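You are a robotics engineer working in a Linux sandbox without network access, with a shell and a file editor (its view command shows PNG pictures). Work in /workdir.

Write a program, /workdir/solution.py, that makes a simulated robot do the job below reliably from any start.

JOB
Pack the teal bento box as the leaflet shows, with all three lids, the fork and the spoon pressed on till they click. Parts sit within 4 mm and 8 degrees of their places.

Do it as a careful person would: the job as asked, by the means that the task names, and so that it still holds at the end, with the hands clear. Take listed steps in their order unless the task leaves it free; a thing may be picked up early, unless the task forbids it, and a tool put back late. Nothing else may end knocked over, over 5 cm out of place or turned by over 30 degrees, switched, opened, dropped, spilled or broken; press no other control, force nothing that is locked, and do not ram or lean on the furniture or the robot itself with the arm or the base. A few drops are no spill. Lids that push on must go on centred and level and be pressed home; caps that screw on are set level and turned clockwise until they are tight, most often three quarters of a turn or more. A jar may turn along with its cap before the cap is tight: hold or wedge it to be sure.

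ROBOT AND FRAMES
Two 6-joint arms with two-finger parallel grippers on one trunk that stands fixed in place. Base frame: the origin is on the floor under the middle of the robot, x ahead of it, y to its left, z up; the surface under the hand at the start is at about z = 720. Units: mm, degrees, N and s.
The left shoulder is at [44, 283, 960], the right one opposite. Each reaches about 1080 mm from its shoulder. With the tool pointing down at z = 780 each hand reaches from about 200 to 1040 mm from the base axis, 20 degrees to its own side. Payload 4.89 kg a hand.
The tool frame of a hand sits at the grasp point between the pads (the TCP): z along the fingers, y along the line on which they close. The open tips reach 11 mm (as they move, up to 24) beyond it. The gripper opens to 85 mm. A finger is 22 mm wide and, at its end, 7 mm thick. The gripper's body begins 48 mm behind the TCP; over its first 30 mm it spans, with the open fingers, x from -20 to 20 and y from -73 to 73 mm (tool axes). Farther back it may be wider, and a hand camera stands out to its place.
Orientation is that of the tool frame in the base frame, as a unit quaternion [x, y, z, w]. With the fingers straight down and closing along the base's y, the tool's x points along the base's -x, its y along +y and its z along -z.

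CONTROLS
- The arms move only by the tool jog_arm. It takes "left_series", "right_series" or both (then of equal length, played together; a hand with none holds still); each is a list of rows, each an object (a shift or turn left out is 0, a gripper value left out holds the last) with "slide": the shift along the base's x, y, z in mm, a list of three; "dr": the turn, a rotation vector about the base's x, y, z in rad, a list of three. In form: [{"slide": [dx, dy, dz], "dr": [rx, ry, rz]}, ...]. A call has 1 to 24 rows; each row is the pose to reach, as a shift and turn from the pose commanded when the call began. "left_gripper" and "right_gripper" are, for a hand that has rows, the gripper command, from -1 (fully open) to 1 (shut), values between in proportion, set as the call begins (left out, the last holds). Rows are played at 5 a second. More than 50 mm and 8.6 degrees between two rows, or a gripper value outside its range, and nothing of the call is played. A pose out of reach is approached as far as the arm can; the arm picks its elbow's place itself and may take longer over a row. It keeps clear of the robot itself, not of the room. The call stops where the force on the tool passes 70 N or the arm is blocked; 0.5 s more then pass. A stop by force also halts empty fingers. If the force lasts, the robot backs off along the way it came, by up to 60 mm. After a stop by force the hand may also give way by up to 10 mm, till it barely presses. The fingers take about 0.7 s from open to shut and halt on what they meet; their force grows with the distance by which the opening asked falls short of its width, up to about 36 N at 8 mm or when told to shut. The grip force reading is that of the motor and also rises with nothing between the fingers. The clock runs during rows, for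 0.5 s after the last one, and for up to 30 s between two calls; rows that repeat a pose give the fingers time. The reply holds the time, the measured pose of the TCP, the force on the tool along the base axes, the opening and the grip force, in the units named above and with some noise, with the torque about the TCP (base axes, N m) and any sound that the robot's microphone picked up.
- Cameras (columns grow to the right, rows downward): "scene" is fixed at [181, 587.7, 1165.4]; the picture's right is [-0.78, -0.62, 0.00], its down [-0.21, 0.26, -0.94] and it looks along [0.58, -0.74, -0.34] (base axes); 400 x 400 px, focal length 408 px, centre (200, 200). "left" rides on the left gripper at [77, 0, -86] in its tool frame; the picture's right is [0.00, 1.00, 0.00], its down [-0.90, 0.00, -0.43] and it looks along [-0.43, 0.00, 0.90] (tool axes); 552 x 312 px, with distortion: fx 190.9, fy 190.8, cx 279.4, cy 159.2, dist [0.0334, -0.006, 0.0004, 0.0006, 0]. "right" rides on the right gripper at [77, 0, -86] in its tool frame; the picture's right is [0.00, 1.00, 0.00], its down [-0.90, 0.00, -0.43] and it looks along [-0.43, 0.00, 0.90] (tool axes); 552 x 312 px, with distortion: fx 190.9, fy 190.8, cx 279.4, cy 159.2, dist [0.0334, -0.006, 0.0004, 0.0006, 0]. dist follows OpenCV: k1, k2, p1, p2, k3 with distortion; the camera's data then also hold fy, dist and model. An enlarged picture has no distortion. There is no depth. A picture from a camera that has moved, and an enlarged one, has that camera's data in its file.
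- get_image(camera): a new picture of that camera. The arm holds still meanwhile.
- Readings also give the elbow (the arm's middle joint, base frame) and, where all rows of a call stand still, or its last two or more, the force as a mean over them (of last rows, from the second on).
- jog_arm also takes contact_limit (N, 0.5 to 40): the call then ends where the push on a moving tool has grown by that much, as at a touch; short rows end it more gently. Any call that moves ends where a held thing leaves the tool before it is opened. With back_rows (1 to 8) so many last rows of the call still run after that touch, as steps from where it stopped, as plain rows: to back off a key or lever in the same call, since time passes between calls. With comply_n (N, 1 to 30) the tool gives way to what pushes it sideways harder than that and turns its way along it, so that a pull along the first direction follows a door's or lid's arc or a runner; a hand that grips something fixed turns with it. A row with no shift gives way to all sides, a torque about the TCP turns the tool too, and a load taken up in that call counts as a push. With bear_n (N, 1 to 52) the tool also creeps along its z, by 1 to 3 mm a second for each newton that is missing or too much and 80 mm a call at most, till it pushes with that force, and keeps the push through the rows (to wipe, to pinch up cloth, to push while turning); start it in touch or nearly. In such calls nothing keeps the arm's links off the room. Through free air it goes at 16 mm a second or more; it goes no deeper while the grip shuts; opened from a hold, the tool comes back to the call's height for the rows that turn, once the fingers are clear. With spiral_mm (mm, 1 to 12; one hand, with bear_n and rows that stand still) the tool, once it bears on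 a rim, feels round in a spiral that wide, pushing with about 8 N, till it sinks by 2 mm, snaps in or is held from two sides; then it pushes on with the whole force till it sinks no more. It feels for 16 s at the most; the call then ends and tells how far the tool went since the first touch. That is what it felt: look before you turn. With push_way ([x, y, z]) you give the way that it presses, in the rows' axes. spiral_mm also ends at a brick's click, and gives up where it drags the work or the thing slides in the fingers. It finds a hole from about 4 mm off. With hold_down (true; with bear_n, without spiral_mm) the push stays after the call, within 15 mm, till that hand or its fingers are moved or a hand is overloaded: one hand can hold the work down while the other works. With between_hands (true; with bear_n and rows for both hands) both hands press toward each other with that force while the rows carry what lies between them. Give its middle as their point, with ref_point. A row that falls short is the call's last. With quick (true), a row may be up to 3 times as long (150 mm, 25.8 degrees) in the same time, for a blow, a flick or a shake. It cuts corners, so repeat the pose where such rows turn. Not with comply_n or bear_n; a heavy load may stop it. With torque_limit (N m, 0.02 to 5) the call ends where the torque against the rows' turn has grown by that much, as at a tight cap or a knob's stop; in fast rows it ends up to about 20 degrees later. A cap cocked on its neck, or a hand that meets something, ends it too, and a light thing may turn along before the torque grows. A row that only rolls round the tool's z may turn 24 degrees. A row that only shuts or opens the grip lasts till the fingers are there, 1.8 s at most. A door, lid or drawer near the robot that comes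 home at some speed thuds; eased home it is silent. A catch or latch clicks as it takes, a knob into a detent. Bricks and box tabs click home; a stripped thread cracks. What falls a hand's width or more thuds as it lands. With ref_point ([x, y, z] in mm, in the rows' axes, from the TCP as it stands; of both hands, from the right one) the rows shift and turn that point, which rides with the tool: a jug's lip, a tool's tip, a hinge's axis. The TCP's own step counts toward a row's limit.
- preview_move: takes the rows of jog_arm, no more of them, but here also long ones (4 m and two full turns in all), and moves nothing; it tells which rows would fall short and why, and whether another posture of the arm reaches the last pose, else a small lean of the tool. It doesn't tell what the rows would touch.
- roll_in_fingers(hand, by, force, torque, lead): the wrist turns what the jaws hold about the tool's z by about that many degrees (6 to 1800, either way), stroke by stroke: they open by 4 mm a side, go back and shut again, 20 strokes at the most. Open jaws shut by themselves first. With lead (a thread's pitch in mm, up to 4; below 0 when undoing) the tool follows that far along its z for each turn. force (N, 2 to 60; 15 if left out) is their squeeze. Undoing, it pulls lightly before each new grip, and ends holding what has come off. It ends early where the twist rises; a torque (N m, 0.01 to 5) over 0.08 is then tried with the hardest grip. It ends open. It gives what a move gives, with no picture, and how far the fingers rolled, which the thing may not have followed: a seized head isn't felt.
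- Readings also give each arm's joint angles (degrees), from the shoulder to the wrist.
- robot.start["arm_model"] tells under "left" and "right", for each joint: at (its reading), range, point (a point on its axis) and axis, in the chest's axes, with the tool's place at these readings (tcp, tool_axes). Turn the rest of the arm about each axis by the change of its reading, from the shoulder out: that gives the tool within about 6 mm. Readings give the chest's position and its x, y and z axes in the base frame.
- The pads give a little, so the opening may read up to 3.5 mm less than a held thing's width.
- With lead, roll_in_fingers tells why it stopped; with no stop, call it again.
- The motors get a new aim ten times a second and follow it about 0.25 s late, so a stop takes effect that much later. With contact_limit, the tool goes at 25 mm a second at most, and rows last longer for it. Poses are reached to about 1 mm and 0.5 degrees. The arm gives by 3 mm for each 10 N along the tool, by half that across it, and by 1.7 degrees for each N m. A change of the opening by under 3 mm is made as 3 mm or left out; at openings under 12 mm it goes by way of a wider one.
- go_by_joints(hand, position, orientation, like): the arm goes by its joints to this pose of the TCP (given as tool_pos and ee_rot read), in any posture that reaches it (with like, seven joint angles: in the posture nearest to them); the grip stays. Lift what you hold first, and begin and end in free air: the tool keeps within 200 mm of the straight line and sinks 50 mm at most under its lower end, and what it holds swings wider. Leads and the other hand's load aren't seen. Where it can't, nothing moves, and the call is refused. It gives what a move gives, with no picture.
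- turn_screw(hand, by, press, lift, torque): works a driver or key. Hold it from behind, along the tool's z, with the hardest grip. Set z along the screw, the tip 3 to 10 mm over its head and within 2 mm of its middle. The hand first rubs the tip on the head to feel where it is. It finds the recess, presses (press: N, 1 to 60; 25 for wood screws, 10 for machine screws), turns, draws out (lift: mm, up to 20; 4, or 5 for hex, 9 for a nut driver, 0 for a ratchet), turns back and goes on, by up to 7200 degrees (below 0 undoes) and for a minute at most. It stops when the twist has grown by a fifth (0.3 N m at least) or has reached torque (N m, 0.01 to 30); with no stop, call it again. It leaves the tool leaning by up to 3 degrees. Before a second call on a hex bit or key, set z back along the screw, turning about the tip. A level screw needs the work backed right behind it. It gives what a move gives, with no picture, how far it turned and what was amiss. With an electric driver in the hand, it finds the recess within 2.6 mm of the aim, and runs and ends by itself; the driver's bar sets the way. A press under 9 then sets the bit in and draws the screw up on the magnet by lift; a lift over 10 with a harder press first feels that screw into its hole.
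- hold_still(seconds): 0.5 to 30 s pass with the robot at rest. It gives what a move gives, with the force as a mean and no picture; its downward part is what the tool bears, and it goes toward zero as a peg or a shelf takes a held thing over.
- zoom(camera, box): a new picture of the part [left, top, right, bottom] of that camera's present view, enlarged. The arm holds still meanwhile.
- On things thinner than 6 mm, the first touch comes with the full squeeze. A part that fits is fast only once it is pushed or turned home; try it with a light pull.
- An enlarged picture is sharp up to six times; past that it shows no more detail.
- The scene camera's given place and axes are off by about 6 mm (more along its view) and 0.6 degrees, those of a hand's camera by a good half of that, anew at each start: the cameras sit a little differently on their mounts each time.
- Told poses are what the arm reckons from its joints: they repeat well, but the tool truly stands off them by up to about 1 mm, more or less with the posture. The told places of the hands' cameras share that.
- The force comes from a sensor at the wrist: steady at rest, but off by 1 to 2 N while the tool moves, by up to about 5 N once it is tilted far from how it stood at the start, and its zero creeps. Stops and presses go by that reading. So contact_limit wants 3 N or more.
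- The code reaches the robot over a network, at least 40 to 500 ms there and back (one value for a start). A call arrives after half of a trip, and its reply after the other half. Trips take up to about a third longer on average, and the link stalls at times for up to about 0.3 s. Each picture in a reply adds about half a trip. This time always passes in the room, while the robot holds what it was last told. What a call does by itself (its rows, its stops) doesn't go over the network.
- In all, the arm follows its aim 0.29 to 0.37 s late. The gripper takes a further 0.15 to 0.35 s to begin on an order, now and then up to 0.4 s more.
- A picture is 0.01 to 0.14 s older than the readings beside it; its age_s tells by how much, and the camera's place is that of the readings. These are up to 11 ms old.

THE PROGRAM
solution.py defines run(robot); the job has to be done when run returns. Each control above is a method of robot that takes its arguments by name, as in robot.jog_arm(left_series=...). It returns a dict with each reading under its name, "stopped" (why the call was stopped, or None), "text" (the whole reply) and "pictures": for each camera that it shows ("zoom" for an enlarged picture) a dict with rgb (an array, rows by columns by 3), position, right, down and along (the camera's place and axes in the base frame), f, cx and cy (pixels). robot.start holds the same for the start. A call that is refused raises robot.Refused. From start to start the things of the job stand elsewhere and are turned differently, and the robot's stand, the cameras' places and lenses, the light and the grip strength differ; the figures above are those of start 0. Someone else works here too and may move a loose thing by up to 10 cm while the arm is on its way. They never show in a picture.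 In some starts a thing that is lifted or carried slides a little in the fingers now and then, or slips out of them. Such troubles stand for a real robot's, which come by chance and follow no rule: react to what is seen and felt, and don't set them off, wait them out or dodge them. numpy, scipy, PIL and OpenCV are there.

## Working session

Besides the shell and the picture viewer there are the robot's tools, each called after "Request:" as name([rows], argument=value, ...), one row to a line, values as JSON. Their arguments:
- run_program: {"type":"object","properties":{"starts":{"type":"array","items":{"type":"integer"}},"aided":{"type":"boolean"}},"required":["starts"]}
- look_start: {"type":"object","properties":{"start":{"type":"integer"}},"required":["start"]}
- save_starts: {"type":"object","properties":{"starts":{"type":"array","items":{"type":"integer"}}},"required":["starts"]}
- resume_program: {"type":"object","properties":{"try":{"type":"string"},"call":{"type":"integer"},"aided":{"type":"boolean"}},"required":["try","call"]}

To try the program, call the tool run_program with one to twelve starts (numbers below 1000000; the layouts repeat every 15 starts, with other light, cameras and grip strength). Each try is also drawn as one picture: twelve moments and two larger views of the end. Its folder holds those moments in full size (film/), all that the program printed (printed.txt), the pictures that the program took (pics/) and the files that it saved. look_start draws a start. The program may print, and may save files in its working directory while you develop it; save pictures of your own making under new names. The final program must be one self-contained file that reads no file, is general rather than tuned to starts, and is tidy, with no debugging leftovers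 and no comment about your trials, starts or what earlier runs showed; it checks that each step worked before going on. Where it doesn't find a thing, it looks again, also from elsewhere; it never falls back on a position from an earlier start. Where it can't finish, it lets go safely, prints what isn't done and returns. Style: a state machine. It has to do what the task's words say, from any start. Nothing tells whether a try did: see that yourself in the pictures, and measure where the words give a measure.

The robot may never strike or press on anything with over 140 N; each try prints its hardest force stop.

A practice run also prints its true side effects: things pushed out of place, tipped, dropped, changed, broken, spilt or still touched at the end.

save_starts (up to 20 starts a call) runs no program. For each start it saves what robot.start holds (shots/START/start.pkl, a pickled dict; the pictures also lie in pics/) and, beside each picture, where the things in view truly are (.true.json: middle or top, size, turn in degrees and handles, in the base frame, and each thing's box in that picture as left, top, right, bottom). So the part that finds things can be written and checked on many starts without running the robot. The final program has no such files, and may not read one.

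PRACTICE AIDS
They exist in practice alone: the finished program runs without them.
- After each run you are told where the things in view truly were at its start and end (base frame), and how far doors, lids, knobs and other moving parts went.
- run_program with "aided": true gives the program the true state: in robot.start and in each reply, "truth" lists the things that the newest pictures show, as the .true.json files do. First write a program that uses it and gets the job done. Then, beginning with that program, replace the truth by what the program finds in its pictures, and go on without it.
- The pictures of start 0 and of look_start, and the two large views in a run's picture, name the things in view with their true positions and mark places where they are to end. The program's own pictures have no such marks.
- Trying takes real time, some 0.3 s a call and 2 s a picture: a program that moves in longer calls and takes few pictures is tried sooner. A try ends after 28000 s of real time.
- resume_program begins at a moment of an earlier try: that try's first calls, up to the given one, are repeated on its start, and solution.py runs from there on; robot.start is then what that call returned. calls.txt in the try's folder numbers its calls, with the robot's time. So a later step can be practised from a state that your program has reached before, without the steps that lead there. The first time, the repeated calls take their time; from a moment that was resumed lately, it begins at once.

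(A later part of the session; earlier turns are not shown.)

```bash
cd /workdir && wc -l src/*.py && cat src/a_head.py src/d_parts.py
```

```text
   134 src/a_head.py
   108 src/b_robot.py
   236 src/c_vision.py
   206 src/d_parts.py
   318 src/e_plan.py
   197 src/f_hand.py
   363 src/g_find.py
   591 src/h_task.py
  2153 total
"""Packs the teal bento box as its leaflet shows.

The program is a state machine (class Packer). Parts are found by colour and measured by fitting
their outlines in the hand cameras' pictures. Lengths are in mm, angles in degrees.
"""
import math
import re
from copy import copy
from dataclasses import dataclass, replace
from functools import cache
from itertools import islice, product

import cv2
import numpy as np
from scipy.spatial import ConvexHull
from scipy.spatial.distance import cdist
from scipy.spatial.transform import Rotation

# ---------------------------------------------------------------------------------------------
# Poses: 4 x 4 matrices
# ---------------------------------------------------------------------------------------------

UP = np.array([0.0, 0.0, 1.0])


def unit(vectors):
    return vectors / (np.linalg.norm(vectors, axis=-1, keepdims=True) + 1e-12)


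def pose_of(position=(0, 0, 0), rotation=np.eye(3)):
    pose = np.eye(4)
    pose[:3, :3], pose[:3, 3] = rotation, position
    return pose


def shift(x=0.0, y=0.0, z=0.0):
    return pose_of((x, y, z))


def spin(vector):
    """The rotation matrix of a rotation vector in radians."""
    return cv2.Rodrigues(np.array(vector, float))[0]


def turn(axis, degrees):
    return pose_of(rotation=spin(np.eye(3)["xyz".index(axis)] * math.radians(degrees)))


def inverse(pose):
    return pose_of(-pose[:3, :3].T @ pose[:3, 3], pose[:3, :3].T)


def apply(pose, points):
    return np.asarray(points, float) @ pose[:3, :3].T + pose[:3, 3]


def nudged(pose, step):
    """The pose shifted by step[:3] and turned about its own origin by step[3:] (radians)."""
    return pose_of(pose[:3, 3] + step[:3], spin(step[3:6]) @ pose[:3, :3])


def turn_between(start, end):
    return Rotation.from_matrix(end[:3, :3] @ start[:3, :3].T).as_rotvec()


def rows_between(start, end, count):
    step = np.concatenate([end[:3, 3] - start[:3, 3], turn_between(start, end)])
    return [nudged(start, step * number / count) for number in range(1, count + 1)]


def angle_between(a, b):
    return math.degrees(math.acos(np.clip(unit(a) @ unit(b), -1, 1)))


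def distance(a, b):
    return float(np.linalg.norm(a[:3, 3] - b[:3, 3]))


def heading(pose):
    return math.degrees(math.atan2(pose[1, 0], pose[0, 0]))


def lean(pose):
    return angle_between(pose[:3, 2], UP)


def tilt_of(tools):
    """How far tool poses point off straight down."""
    return np.degrees(np.arccos(np.clip(-tools[..., 2, 2], -1, 1)))


def frame_along(position, axis):
    """A pose whose z lies along the axis, reached from upright by the shortest turn."""
    return pose_of(position, spin(unit(np.cross(UP, axis)) * math.radians(angle_between(UP, axis))))


def circle(radius, z, count=48):
    angles = np.linspace(0, 2 * math.pi, count, endpoint=False)
    return np.column_stack([radius * np.cos(angles), radius * np.sin(angles), np.full(count, float(z))])


def turned_body(*profile):
    return np.vstack([circle(radius, z) for radius, z in profile])


def block(xs, ys, zs):
    return np.array([(x, y, z) for x in xs for y in ys for z in zs], float)


def shell(xs, ys, zs, step):
    """Points all over the surface of a block."""
    ticks = [np.linspace(low, high, math.ceil(abs(high - low) / step) + 1) for low, high in (xs, ys, zs)]
    faces = [block(xs, *ticks[1:]), block(ticks[0], ys, ticks[2]), block(*ticks[:2], zs)]
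    return np.unique(np.vstack(faces), axis=0)


def rectangle(xs, ys, z):
    return block(xs, ys, (z,))[[0, 1, 3, 2]]


def skin(bodies, count):
    """About so many points, strewn evenly over the surfaces of convex bodies."""
    corners = np.vstack([body[ConvexHull(body).simplices] for body in bodies])
    areas = np.linalg.norm(np.cross(corners[:, 1] - corners[:, 0], corners[:, 2] - corners[:, 0]), axis=1)
    faces = np.searchsorted(np.cumsum(areas), (np.arange(count) + 0.5) / count * areas.sum())
    return np.einsum("ij,ijk->ik", np.random.default_rng(0).dirichlet((0.5, 0.5, 0.5), count), corners[faces])


def rounded_block(xs, ys, zs, radius):
    """Points on the surface of a block with rounded edges."""
    ways = block((-1, 0, 1), (-1, 0, 1), (-1, 0, 1))
    ways = unit(ways[ways.any(axis=1)])
    core = block(*[(low + radius, high - radius) for low, high in (xs, ys, zs)])
    return (core[:, None] + radius * ways).reshape(-1, 3)


# ---------------------------------------------------------------------------------------------
# The box and its parts. Each rests on its own z = 0, with its long side along x.
# ---------------------------------------------------------------------------------------------

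TABLE_Z, BOARD_Z = 720.0, 729.0
BOARD = (-205, 125), (-420, 420)
FLOOR, RIM = 4.0, 48.0
SEAT_X, SEAT_Y, SLOT_Y = 37.0, 75.0, 37.0
BOX = Outline(("teal",), [block((-78.8, 78.8), (-113.8, 113.8), (0, RIM))])


def frame_walls(half_x, half_y, thickness, zs):
    return ([block((-half_x, half_x), (side * half_y, side * (half_y - thickness)), zs) for side in (1, -1)]
            + [block((side * half_x, side * (half_x - thickness)), (-half_y, half_y), zs) for side in (1, -1)])


def box_solids():
    ribs = [block((x * 68, x * 76), (y * 31, y * 43), (0, 40)) for x in (1, -1) for y in (1, -1)]
    return [block((-79, 79), (-114, 114), (0, 8))] + frame_walls(79, 114, 3, (0, RIM)) + ribs


def fixtures():
    """What stands fast on the board. The board's frame is that of the box as it is laid out."""
    rests = [block((-176, -84), (y - 5, y + 5), (0, 8)) for y in (-289, -225)]
    racks = [block((x - 9, x + 9), (352, 403), (0, 12)) for x in (-25, 65)]
    return [block((-165, -135), (-5, 85), (0, 23))] + rests + racks


ROUND = tuple(range(0, 360, 5))
ANY_WAY, ACROSS, LENGTHWISE = ROUND[::3], (0, 180), (90, 270)
TILTS = (0, 8, -8, 16, -16, 24, -24, 32, -32, 40, -40, 48, -48, 56, -56)
UPRIGHT, LYING, ON_SIDE, OVERTURNED = np.eye(4), turn("y", 90), turn("x", 90), turn("x", 180)


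@dataclass
class Hold:
    """Where the jaws take a resting thing.

    They meet faces that lie `width` apart and end at height `top`, and reach down to height `low`.
    They stand at one of the `stations` along x and `asides` along y, and close along y, turned by one
    of the `turns`. They lean by one of the `tilts`, round a lying cylinder also sideways by the `rolls`.
    """
    width: float
    low: float
    top: float
    stations: tuple = (0,)
    turns: tuple = ACROSS
    asides: tuple = (0,)
    tilts: tuple = TILTS
    rolls: tuple = (0,)


@dataclass
class Rest:
    """A way for a thing to lie: its pose over the origin, and the holds that it then offers."""
    pose: np.ndarray
    holds: list


@dataclass(eq=False)
class Kind:
    """A sort of part. It looks the same after each of its `turns` about z, if `reversible` also overturned.

    The first of its `rests` is how it is laid out; it then shows none of the `tints` that its colours
    take on in the box's shade. A soft one is squeezed by `give` mm only.
    """
    name: str
    outline: Outline
    rests: list
    turns: tuple = (0,)
    solids: list = None
    reversible: bool = False
    give: float = 0.0
    tints: tuple = ()

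    def __post_init__(self):
        self.colours, self.solids = self.outline.colours, self.solids or self.outline.bodies
        self.outline.colours += self.tints
        self.points = np.vstack(self.solids)
        self.middle = (self.points.min(axis=0) + self.points.max(axis=0)) / 2
        self.radius = float(np.linalg.norm(self.points - self.middle, axis=1).max())
        self.rests = [Rest(self.settled(rest.pose), rest.holds) for rest in self.rests]
        self.shell = shell(*zip(self.points.min(axis=0), self.points.max(axis=0)), 15)
        self.skin = skin(self.solids, 160)
        body = self.outline.bodies[0]
        spots = body[np.linspace(0, len(body) - 1, 24).astype(int)]
        self.filling = np.vstack([share * spots + (1 - share) * body.mean(axis=0) for share in (0.2, 0.4, 0.6, 0.8)])

    def settled(self, pose):
        """A pose turned like the given one, with the middle over the origin and the lowest point at z = 0."""
        x, y, _ = apply(pose, self.middle)
        return shift(-x, -y, -apply(pose, self.points)[:, 2].min()) @ pose

    def turned(self, pose, about):
        """The pose after a turn of the thing about its middle, in its own axes."""
        return pose @ shift(*self.middle) @ about @ shift(*-self.middle)


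def spread_out(step, count):
    return (0, *(side * step * number for number in range(1, count + 1) for side in (1, -1)))


def divider():
    rests = [Rest(UPRIGHT, [Hold(3, 19, 36, spread_out(14, 3))]), Rest(ON_SIDE, [Hold(36, 0.6, 3, spread_out(14, 4))])]
    outline = Outline(("lime",), [block((-75, 75), (-1.5, 1.5), (0, 36))])
    return Kind("divider", outline, rests, (0, 180), reversible=True, tints=("green",))


def pot(name, colour, *tints):
    outline = Outline((colour,), [turned_body((23.6, 21.3), (23.6, 28.3))], [circle(23.6, 28.3), circle(21, 28.3)],
                      [turned_body((21.3, 0), (21.3, 22))], [circle(21, 0)])
    rests = [Rest(UPRIGHT, [Hold(47, 16, 28, turns=ANY_WAY)]),
             Rest(LYING, [Hold(47, 13, 34, (10,)), Hold(28.3, 22, 46, turns=LENGTHWISE)]),
             Rest(OVERTURNED, [Hold(42.6, 12, 28, turns=ANY_WAY)])]
    return Kind(name, outline, rests, ROUND, [turned_body((21, 0), (23.5, 21), (23.5, 28.3))], tints=tints)


def pot_lid():
    outline = Outline(("purple",), [turned_body((26.7, 0), (26.8, 9.5))], [circle(26.8, 9.5)],
                      under=[circle(26.7, 0), circle(24.4, 0)])
    flat = [Hold(53.6, 1.5, 9.5, turns=ANY_WAY)]
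    rests = [Rest(UPRIGHT, flat), Rest(LYING, [Hold(53.6, 17, 37), Hold(9.5, 36, 53, turns=LENGTHWISE)]),
             Rest(OVERTURNED, flat)]
    return Kind("pot lid", outline, rests, ROUND)


def cup(name, *colours):
    body, food = turned_body((20.3, 0), (24, 25.4)), turned_body((19, 25), (17, 36))
    rests = [Rest(UPRIGHT, [Hold(47.5, 13, 25, turns=ANY_WAY)]),
             Rest(LYING, [Hold(47.5, 13, 34, (3,)), Hold(36, 20, 42, turns=LENGTHWISE)]),
             Rest(OVERTURNED, [Hold(47, 6, 20, turns=ANY_WAY)])]
    return Kind(name, Outline(colours, [body], vague=[food]), rests, ROUND, [body, food], give=5)


def wrap():
    rests = [Rest(UPRIGHT, [Hold(42, 10, 25, turns=ANY_WAY)]),
             Rest(LYING, [Hold(42, 11, 32, (2,)), Hold(25.5, 18, 41, turns=LENGTHWISE)])]
    return Kind("wrap", Outline(("warm",), [turned_body((20.8, 0), (20.9, 25.5))]), rests, ROUND, reversible=True, give=3)


def pick():
    head, stem = turned_body((6.35, 21.3), (6.35, 32.4), (4.4, 35)), turned_body((0.65, 0), (1.75, 5.6), (1.75, 22))
    lying = [Hold(12.7, 1.2, 9, (11.5, 7.5, 3.5)), Hold(12.7, 3.3, 8, (11.5, 7.5), rolls=(7, -7)),
             Hold(35, 1.2, 9, turns=LENGTHWISE), Hold(35, 1.2, 9, (0,), LENGTHWISE, (3, -3, 5, -5), TILTS[:3]),
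             Hold(3.5, 1.2, 8, (-10.5,))]
    rests = [Rest(LYING, lying), Rest(UPRIGHT, [Hold(12.7, 23, 33, turns=ANY_WAY)]),
             Rest(OVERTURNED, [Hold(12.7, 3, 13, turns=ANY_WAY)])]
    return Kind("pick", Outline(("red",), [head, stem]), rests, ROUND)


def big_lid():
    plate = block((-117.8, 117.8), (-82.8, 82.8), (0, 10.8))
    tray = [wall + (0, -TRAY_Y, 0) for wall in frame_walls(64.3, 27.4, 2.7, (11, 16.6))]
    clips = [block((x - 4, x + 4), (y - 10.5, y + 10.5), (11, 25)) for x in (-18, 46) for y in (FORK_Y, SPOON_Y)]
    outline = Outline(("lime",), [plate], [rectangle((-61.7, 61.7), (-TRAY_Y - 24.7, -TRAY_Y + 24.7), 16.6)])
    return Kind("big lid", outline, [Rest(UPRIGHT, [Hold(12, 15, 34, spread_out(15, 2))])],
                solids=[plate, block((-45, 45), (-6, 6), (11, 35))] + tray + clips)


def ice_pack():
    outline = Outline(("blue",), [rounded_block((-60, 60), (-22.9, 22.9), (0, 17.8), 3.2)])
    rests = [Rest(UPRIGHT, [Hold(46, 7.5, 16, spread_out(15, 2))]), Rest(ON_SIDE, [Hold(18, 24, 44, spread_out(15, 3))])]
    return Kind("ice pack", outline, rests, (0, 180), reversible=True)


def cutlery(name, colour, head):
    handle = rounded_block((-25.5, 63), (-6.45, 6.45), (0, 9.2), 3)
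    off_ground = Hold(13, 1.2, 8, (13, 5, 22, -8, 34))
    rests = [Rest(UPRIGHT, [Hold(13, -1.5, 8, (13, 5, 22)), off_ground]),
             Rest(OVERTURNED, [Hold(13, 1.2, 8, (13, -12, 34, 52))])]
    return Kind(name, Outline((colour,), [handle, head]), rests)


TRAY_Y, FORK_Y, SPOON_Y = 49.1, 32.0, 64.0
DIVIDER, POT_LID, WRAP, PICK, BIG_LID, ICE_PACK = divider(), pot_lid(), wrap(), pick(), big_lid(), ice_pack()
PEPPER_POT, TOFU_POT = pot("pepper pot", "pepper", "orange"), pot("tofu pot", "tofu")
CARROT_CUP, BROCCOLI_CUP = cup("carrot cup", "yellow", "orange"), cup("broccoli cup", "green")
FORK = cutlery("fork", "orange", np.array([(x, side * y, z) for x, y in ((-25.5, 6.5), (-35, 10.6), (-62.6, 10.6))
                                           for side in (1, -1) for z in (4, 6.3)]))
SPOON = cutlery("spoon", "pink", np.vstack([circle(1, 9) * (19, 13.1, 1), circle(1, 2) * (10, 7, 1)]) - (44.4, 0, 0))


@dataclass(eq=False)
class Thing:
    """One part, where it was last seen. Of a `vague` one only the spot is known, not how it lies."""
    kind: Kind
    pose: np.ndarray
    vague: bool = False
    packed: bool = False

    @property
    def middle(self):
        return apply(self.pose, self.kind.middle)

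    def bodies(self):
        return [apply(self.pose, solid) for solid in self.kind.solids]


def resting_frame(kind, pose):
    """The rest that is nearest to the thing's pose, and the frame, level or not, in which it rests so."""
    downhill = math.degrees(math.atan2(-pose[2, 1], -pose[2, 0]))
    options = [(rest, pose @ turn("z", about) @ inverse(rest.pose))
               for rest in kind.rests for about in ((downhill,) if kind.turns is ROUND else kind.turns)]
    return max(options, key=lambda option: option[1][2, 2])
```

```bash
cd /workdir && cat src/e_plan.py
```

```text
# ---------------------------------------------------------------------------------------------
# Planning
# ---------------------------------------------------------------------------------------------

HOVER = 45.0
AMPLE_ROOM = 14.0
# How much wider than a thing the jaws stand at the least, to take it, to let it go and to pass it on.
TAKING_GAP, LEAVING_GAP, PASSING_GAP = 5.0, 3.5, 16.0
# The leaflet leans back behind the board. It is kept clear of as if it were a stair with these heights.
LEAFLET_STEPS = (-9, 20, 45, 65, 80, 100, 130, 180, 240, 300)


class Prism:
    """The space under a convex body."""

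    def __init__(self, body):
        corners = cv2.convexHull(body[:, :2].astype(np.float32))
        corners = cv2.approxPolyDP(corners, 0.2, True)[:, 0].astype(float)
        normals = unit(np.roll(corners, -1, axis=0) - corners)[:, ::-1] * (1, -1)
        self.normals = normals * np.sign(normals[0] @ (corners[0] - corners.mean(axis=0)))
        self.offsets = np.sum(self.normals * corners, axis=1)
        self.low, self.high, self.top = corners.min(axis=0), corners.max(axis=0), body[:, 2].max()

    def near(self, balls, reach):
        """The numbers of the balls that come within `reach` of it from the side, and their distances."""
        x, y, _, radius = balls.T
        reach = reach + radius
        index = np.flatnonzero((x > self.low[0] - reach) & (x < self.high[0] + reach)
                               & (y > self.low[1] - reach) & (y < self.high[1] + reach))
        return index, (balls[index, :2] @ self.normals.T - self.offsets).max(axis=1) - radius[index]


class Terrain:
    """All that stands on and around the table."""

    def __init__(self, board, box, things):
        self.board = board
        ground = [block((-1500, 1500), (-1500, 1500), (TABLE_Z - BOARD_Z,)), block(*BOARD, (0,))]
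        neighbours = [block((-400, 600), (side * 520, side * 1200), (120,)) for side in (1, -1)]
        leaflet = [apply(shift(x=157) @ turn("z", about), block((0.55 * low, 400), (-255, 255), (high,)))
                   for low, high in zip(LEAFLET_STEPS, LEAFLET_STEPS[1:]) for about in (7, -7)]
        bodies = [apply(board, body) for body in ground + neighbours + leaflet + fixtures()]
        bodies += [apply(box, body) for body in box_solids()] + [body for thing in things for body in thing.bodies()]
        self.prisms = [Prism(body) for body in bodies]

    def room(self, balls, ample=AMPLE_ROOM):
        """How far each ball (x, y, z, radius) is, sideways, from all that reaches up to it."""
        flat = balls.reshape(-1, 4)
        order = np.argsort(flat[:, 2] - flat[:, 3])
        flat = np.asfortranarray(flat[order])
        bottoms, room = flat[:, 2] - flat[:, 3], np.full(len(flat), ample)
        for prism in self.prisms:
            index, gaps = prism.near(flat[:np.searchsorted(bottoms, prism.top + 0.5)], ample)
            room[order[index]] = np.minimum(room[order[index]], gaps)
        return room.reshape(balls.shape[:-1])

    def lift_for(self, balls, room):
        """How far the balls must rise to pass over all that lies within `room` of them."""
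        flat = np.asfortranarray(balls.reshape(-1, 4))
        lift = -np.inf
        for prism in self.prisms:
            index, gaps = prism.near(flat, room)
            close = flat[index[gaps < room]]
            lift = max(lift, np.max(prism.top - close[:, 2] + close[:, 3], initial=-np.inf))
        return lift

    def height(self, points):
        """The height of the highest thing under or over each point."""
        flat = np.asfortranarray(np.insert(points.reshape(-1, 3), 3, 0, axis=1))
        heights = np.full(len(flat), -np.inf)
        for prism in self.prisms:
            index, gaps = prism.near(flat, 0.0)
            heights[index[gaps < 0]] = np.maximum(heights[index[gaps < 0]], prism.top)
        return heights.reshape(points.shape[:-1])

    def shows(self, points, eye):
        """Which points can be seen from the eye."""
        rays = points[:, None] + np.arange(2, 120, 2.0)[:, None] * unit(eye - points)[:, None]
        return self.room(np.insert(rays + 2 * UP, 3, 0, axis=2), 1.0).min(axis=1) > 0.5


@cache
def jaw_pose(width, low, top, tilt):
    """The tool pose, tilted about y, whose pads reach down to `low` and meet the faces at x = 0."""
    pose = turn("y", tilt) @ DOWN
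    pose[2, 3] = low - apply(pose, block((-11, 11), (0,), (tip_of(width),)))[:, 2].min()
    pad = apply(pose, block(np.linspace(-11, 11, 23), (0,), tip_of(width) - np.arange(0, 36)))
    pose[0, 3] = -pad[pad[:, 2] <= top, 0].mean()
    return pose


def tools_for(kind, hold):
    """The tool poses of a hold in the frame that the thing rests in, and what each costs."""
    axis = shift(z=hold.width / 2)
    options = [(shift(station, aside) @ axis @ turn("x", roll) @ inverse(axis) @ turn("z", about)
                @ jaw_pose(hold.width, hold.low, hold.top, tilt),
                math.hypot(station - hold.stations[0], aside) / min(kind.radius / 6, 15))
               for station, aside, roll, about, tilt in product(hold.stations, hold.asides, hold.rolls, hold.turns, hold.tilts)]
    return [np.array(column) for column in zip(*options)]


def rate_poses(side, poses, opening, terrain):
    """For each tool pose: what it costs to go down to it with the jaws so open, and the room around them."""
    _, first, back = np.unique(np.round(poses.reshape(-1, 16) + 1e-4, 2) + 0.0, axis=0, return_index=True,
                               return_inverse=True)
    poses = poses[first]
    reach = np.minimum(spare_reach(side, poses), spare_reach(side, shift(z=HOVER) @ poses))
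    roll = np.abs(roll_of(side, poses))
    tilt = tilt_of(poses)
    able = (reach > 5) & (roll < ROLL_LIMIT) & (tilt < 62)
    rooms = np.zeros(len(poses))
    rooms[able] = terrain.room(robot_balls(side, poses[able], jaw_opening(opening))).min(axis=1)
    costs = 18 / np.maximum(rooms + 0.3, 0.3) + (tilt / 22) ** 2 + np.maximum(35 - reach, 0) / 10 + (roll / 170) ** 2
    return np.where(rooms > 0.2, costs, np.inf)[back.ravel()], rooms[back.ravel()]


@dataclass
class Move:
    """One hand's way of taking a thing and bringing it to `place`.

    That is its seat, unless it is `staged` on a free spot or passed to the other hand's `onward` move.
    """
    cost: float
    side: int
    grasp: np.ndarray
    width: float
    room: float
    place: np.ndarray
    staged: bool = False
    onward: "Move" = None


def cheapest(moves):
    return min(filter(None, moves), key=lambda move: move.cost, default=None)


def takings(kind, pose, side, terrain):
    """For each hold of the thing, the moves by which the hand can take it from the pose or leave it there."""
    rest, frame = resting_frame(kind, pose)
    if 0 < terrain.board[2, 3] - frame[2, 3] < 3:
        frame[2, 3] = terrain.board[2, 3]
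    for rank, hold in enumerate(rest.holds):
        tools, base = tools_for(kind, hold)
        costs, rooms = rate_poses(side, frame @ tools, hold.width + TAKING_GAP, terrain)
        moves = [Move(cost, side, grasp, hold.width, room, pose)
                 for cost, grasp, room in zip(costs + base + 4 * rank, inverse(pose) @ frame @ tools, rooms) if cost < np.inf]
        if moves:
            yield moves


def taking_cost(kind, pose, terrain):
    """What the easiest way to take the thing costs."""
    moves = cheapest(move for side in (1, -1) for moves in takings(kind, pose, side, terrain) for move in moves)
    return moves.cost if moves else np.inf


def plan_setting(moves, places, terrain):
    """The best of the moves, all by one hand and one hold, to end at one of the places; or None."""
    tools = np.array(places)[:, None] @ np.array([move.grasp for move in moves])
    costs = rate_poses(moves[0].side, tools.reshape(-1, 4, 4), moves[0].width + LEAVING_GAP, terrain)[0]
    costs = costs.reshape(len(places), -1) + [move.cost for move in moves]
    where, which = np.unravel_index(np.argmin(costs), costs.shape)
    return replace(moves[which], cost=costs.min(), place=places[where]) if costs.min() < np.inf else None


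def plan_direct(kind, pose, places, terrain):
    """The best single move of a thing from its pose to one of the places, or None."""
    return cheapest(plan_setting(moves, places, terrain) for side in (1, -1) for moves in takings(kind, pose, side, terrain))


def hands_clear(first, second):
    """Whether the grippers of two moves keep apart, each also while it is open and drawn back."""
    def balls(move, opening, backs):
        own = gripper_balls(round(jaw_opening(move.width + opening)))[::2]
        return np.vstack([np.column_stack([apply(move.grasp @ shift(z=-back), own[:, :3]), own[:, 3]]) for back in backs])

    for backs in ((0,), (30, 60)):
        for moving, still in ((first, second), (second, first)):
            one, other = balls(moving, PASSING_GAP, backs), balls(still, 0, (0,))
            if np.min(cdist(one[:, :3], other[:, :3]) - one[:, 3:] - other[:, 3]) < 9:
                return False
    return True


def plan_meeting(first, second, terrain):
    """The first move, ending in front of the box with both hands leaning alike toward the thing; or None."""
    down, apart = unit(first.grasp[:3, 2] + second.grasp[:3, 2]), unit(first.grasp[:3, 2] - second.grasp[:3, 2])
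    axes = np.array([first.side * np.cross(apart, down), -first.side * apart, -down])
    middle = shift(*-(first.grasp + second.grasp)[:3, 3] / 2)
    options = list(product((0, 60, -60), (70, 100, 130), (0, 15, -15, 30, -30)))
    poses = np.array([shift(terrain.board[0, 3] - 140, y, BOARD_Z + z) @ turn("z", about) @ pose_of(rotation=axes) @ middle
                      for y, z, about in options])
    costs = sum(rate_poses(move.side, poses @ move.grasp, move.width + PASSING_GAP, terrain)[0] for move in (first, second))
    costs += [z / 30 + abs(about) / 10 for _, z, about in options]
    if costs.min() == np.inf:
        return None
    return replace(first, cost=first.cost + second.cost + costs.min() / 2, place=poses[np.argmin(costs)], onward=second)


def plan_passed(kind, pose, place, terrain):
    """The best move in which one hand takes the thing and the other takes it over and sets it down, or None."""
    moves = []
    for side in (1, -1):
        firsts, seconds = sum(takings(kind, pose, side, terrain), []), sum(takings(kind, place, -side, terrain), [])
        if firsts and seconds:
            cosines = np.array([move.grasp[:3, 2] for move in firsts]) @ np.array([move.grasp[:3, 2] for move in seconds]).T
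            costs = np.add.outer([move.cost for move in firsts], [move.cost for move in seconds])
            fitting = np.argwhere((cosines > -0.45) & (cosines < 0.55))
            pairs = ((firsts[one], seconds[other]) for one, other in fitting[np.argsort(costs[tuple(fitting.T)])[:5000]])
            moves += [plan_meeting(*pair, terrain) for pair in islice((pair for pair in pairs if hands_clear(*pair)), 4)]
    return cheapest(moves)


def plan_press(spots, side, terrain, way=np.zeros(3)):
    """The best way to bear on one of the spots, the first by choice, with the shut fingers' tips and to slide on
    by `way`: its cost and its tool pose."""
    tips = np.array([turn("z", about) @ jaw_pose(0, 0, 0.2, tilt) for about in ROUND[::3] for tilt in TILTS[:9]])
    poses = np.vstack([shift(*spot) @ tips for spot in spots])
    costs = np.max([rate_poses(side, shift(*(share * way + UP)) @ poses, 0, terrain)[0] for share in (0, 0.5, 1)], axis=0)
    costs += np.repeat(np.linalg.norm(spots - spots[0], axis=1) / 4, len(tips))
    return costs.min(), poses[np.argmin(costs)]


def room_around(kind, pose, terrain, ways=np.zeros(3)):
    """How far each point of the thing is from the neighbours, when it is shifted by each of the ways."""
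    points = apply(pose, kind.skin)
    points[:, 2] = np.maximum(points[:, 2], points[:, 2].min() + 6)
    return terrain.room(np.insert(ways[..., None, :] + points, 3, 1, axis=-1), 25.0)


def plan_drag(kind, pose, terrain, chance):
    """The best move in which the shut fingers bear on the thing and slide it into the open, or None.

    It costs what it will then cost to take the thing. By `chance` it is not the same move each time.
    """
    ways = circle(1, 0, 12)[:, None] * np.arange(0, 49, 6)[:, None]
    rooms = np.sort(room_around(kind, pose, terrain, ways))
    overlaps = np.maximum.accumulate(np.sum(rooms < 0, axis=2), axis=1)
    ends = apply(inverse(terrain.board), apply(pose, kind.middle) + ways)[..., :2]
    astray = np.abs(ends - np.clip(ends, *np.transpose(BOARD))).max(axis=2)
    lengths = np.linalg.norm(ways, axis=2)
    able = (overlaps <= overlaps[:, :1] + 1) & (astray <= np.maximum(astray[:, :1], 25)) & (lengths > 10)
    gains = rooms[..., :30].mean(axis=2) - lengths / 12 - astray / 4 + chance.normal(0, 0.7, lengths.shape)
    options = [(taking_cost(kind, shift(*way) @ pose, terrain), way) for way in ways[able][np.argsort(-gains[able])[:8]]]
    points = apply(pose, kind.skin)
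    crown = points[points[:, 2] > points[:, 2].max() - 2]
    spots = np.vstack([crown.mean(axis=0), crown[::1 + len(crown) // 6]])
    spots[:, 2] = points[:, 2].max()
    for cost, way in sorted(options, key=lambda option: round(min(option[0], 60) / 3)):
        presses = {side: plan_press(spots, side, terrain, way) for side in (1, -1)}
        side = min(presses, key=lambda side: presses[side][0])
        if presses[side][0] < 30:
            return Move(cost, side, inverse(pose) @ presses[side][1], 0, 0, shift(*way) @ pose)
    return None


def staging_places(kind, pose, terrain):
    """Poses on free spots of the board in which the thing lies as it does in the given pose."""
    lopsided = kind.turns is not ROUND or 10 < lean(pose) < 170
    rests = [turn("z", about) @ kind.settled(pose) for about in (range(0, 360, 45) if lopsided else (0,))]
    (front, back), (right, left) = BOARD
    edge = min(kind.radius + 10, 65)
    grid = apply(terrain.board, block(np.arange(front + edge, back - edge, 12), np.arange(right + edge, left - edge, 12), (0,)))
    places = []
    for rest in rests:
        footprint = np.unique((apply(rest, kind.shell) * (1, 1, 0)).round(1), axis=0)
        room = terrain.room(np.insert(grid[:, None] + footprint + 10 * UP, 3, 8, axis=2), 30.0).min(axis=1)
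        for _ in range(3 if lopsided else 6):
            if room.max() > 0:
                spot = grid[np.argmax(room - 0.005 * np.abs(grid[:, 1]))]
                places.append(shift(*spot) @ rest)
                room[np.linalg.norm(grid - spot, axis=1) < 90] = 0
    return places


def alike(kind, places):
    return [place @ turn("z", about) for place in places for about in kind.turns]


def plan_staged(kind, pose, spots, terrain):
    """The best move of a thing to one of the free spots, where it is let go as low as the fingers allow; or None."""
    for height in (0, 3, 6):
        move = cheapest(plan_direct(kind, pose, alike(kind, [shift(z=height) @ spot]), terrain) for spot in spots)
        if move:
            return replace(move, staged=True)
    return None


def plan_aside(kind, pose, terrain, rest=None):
    """The best move of a thing to any free spot, where it lies as in the `rest` pose or as it does now; or None."""
    spots = staging_places(kind, resting_frame(kind, pose)[0].pose if rest is None else rest, terrain)
    return plan_staged(kind, pose, spots[::1 + len(spots) // 9], terrain)


def plan_move(kind, pose, place, terrain):
    """The best next move toward the place, or None.

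    It goes straight there or by way of a free spot. Failing that, a round thing that is overturned
    is laid on its side or tipped over, and any other thing is passed from hand to hand.
    """
    moves = [plan_direct(kind, pose, alike(kind, [place]), terrain)]
    if moves[0] and moves[0].cost < 15:
        return moves[0]
    spots = [] if kind is DIVIDER else staging_places(kind, kind.rests[0].pose, terrain)
    onward = [(plan_direct(kind, spot, alike(kind, [place]), terrain), spot) for spot in spots]
    onward = sorted((pair for pair in onward if pair[0]), key=lambda pair: pair[0].cost)[:10]
    for second, spot in onward:
        first = plan_staged(kind, pose, [spot], terrain)
        if first:
            costs = sorted([first.cost, second.cost])
            moves.append(replace(first, cost=costs[1] + 0.2 * costs[0] + 4 + first.place[2, 3] - spot[2, 3]))
    if any(moves):
        return cheapest(moves)
    if kind.turns is not ROUND:
        return plan_passed(kind, pose, place, terrain)
    return plan_aside(kind, pose, terrain, turn("y", 68) if kind is POT_LID else LYING) if lean(pose) > 125 else None
```

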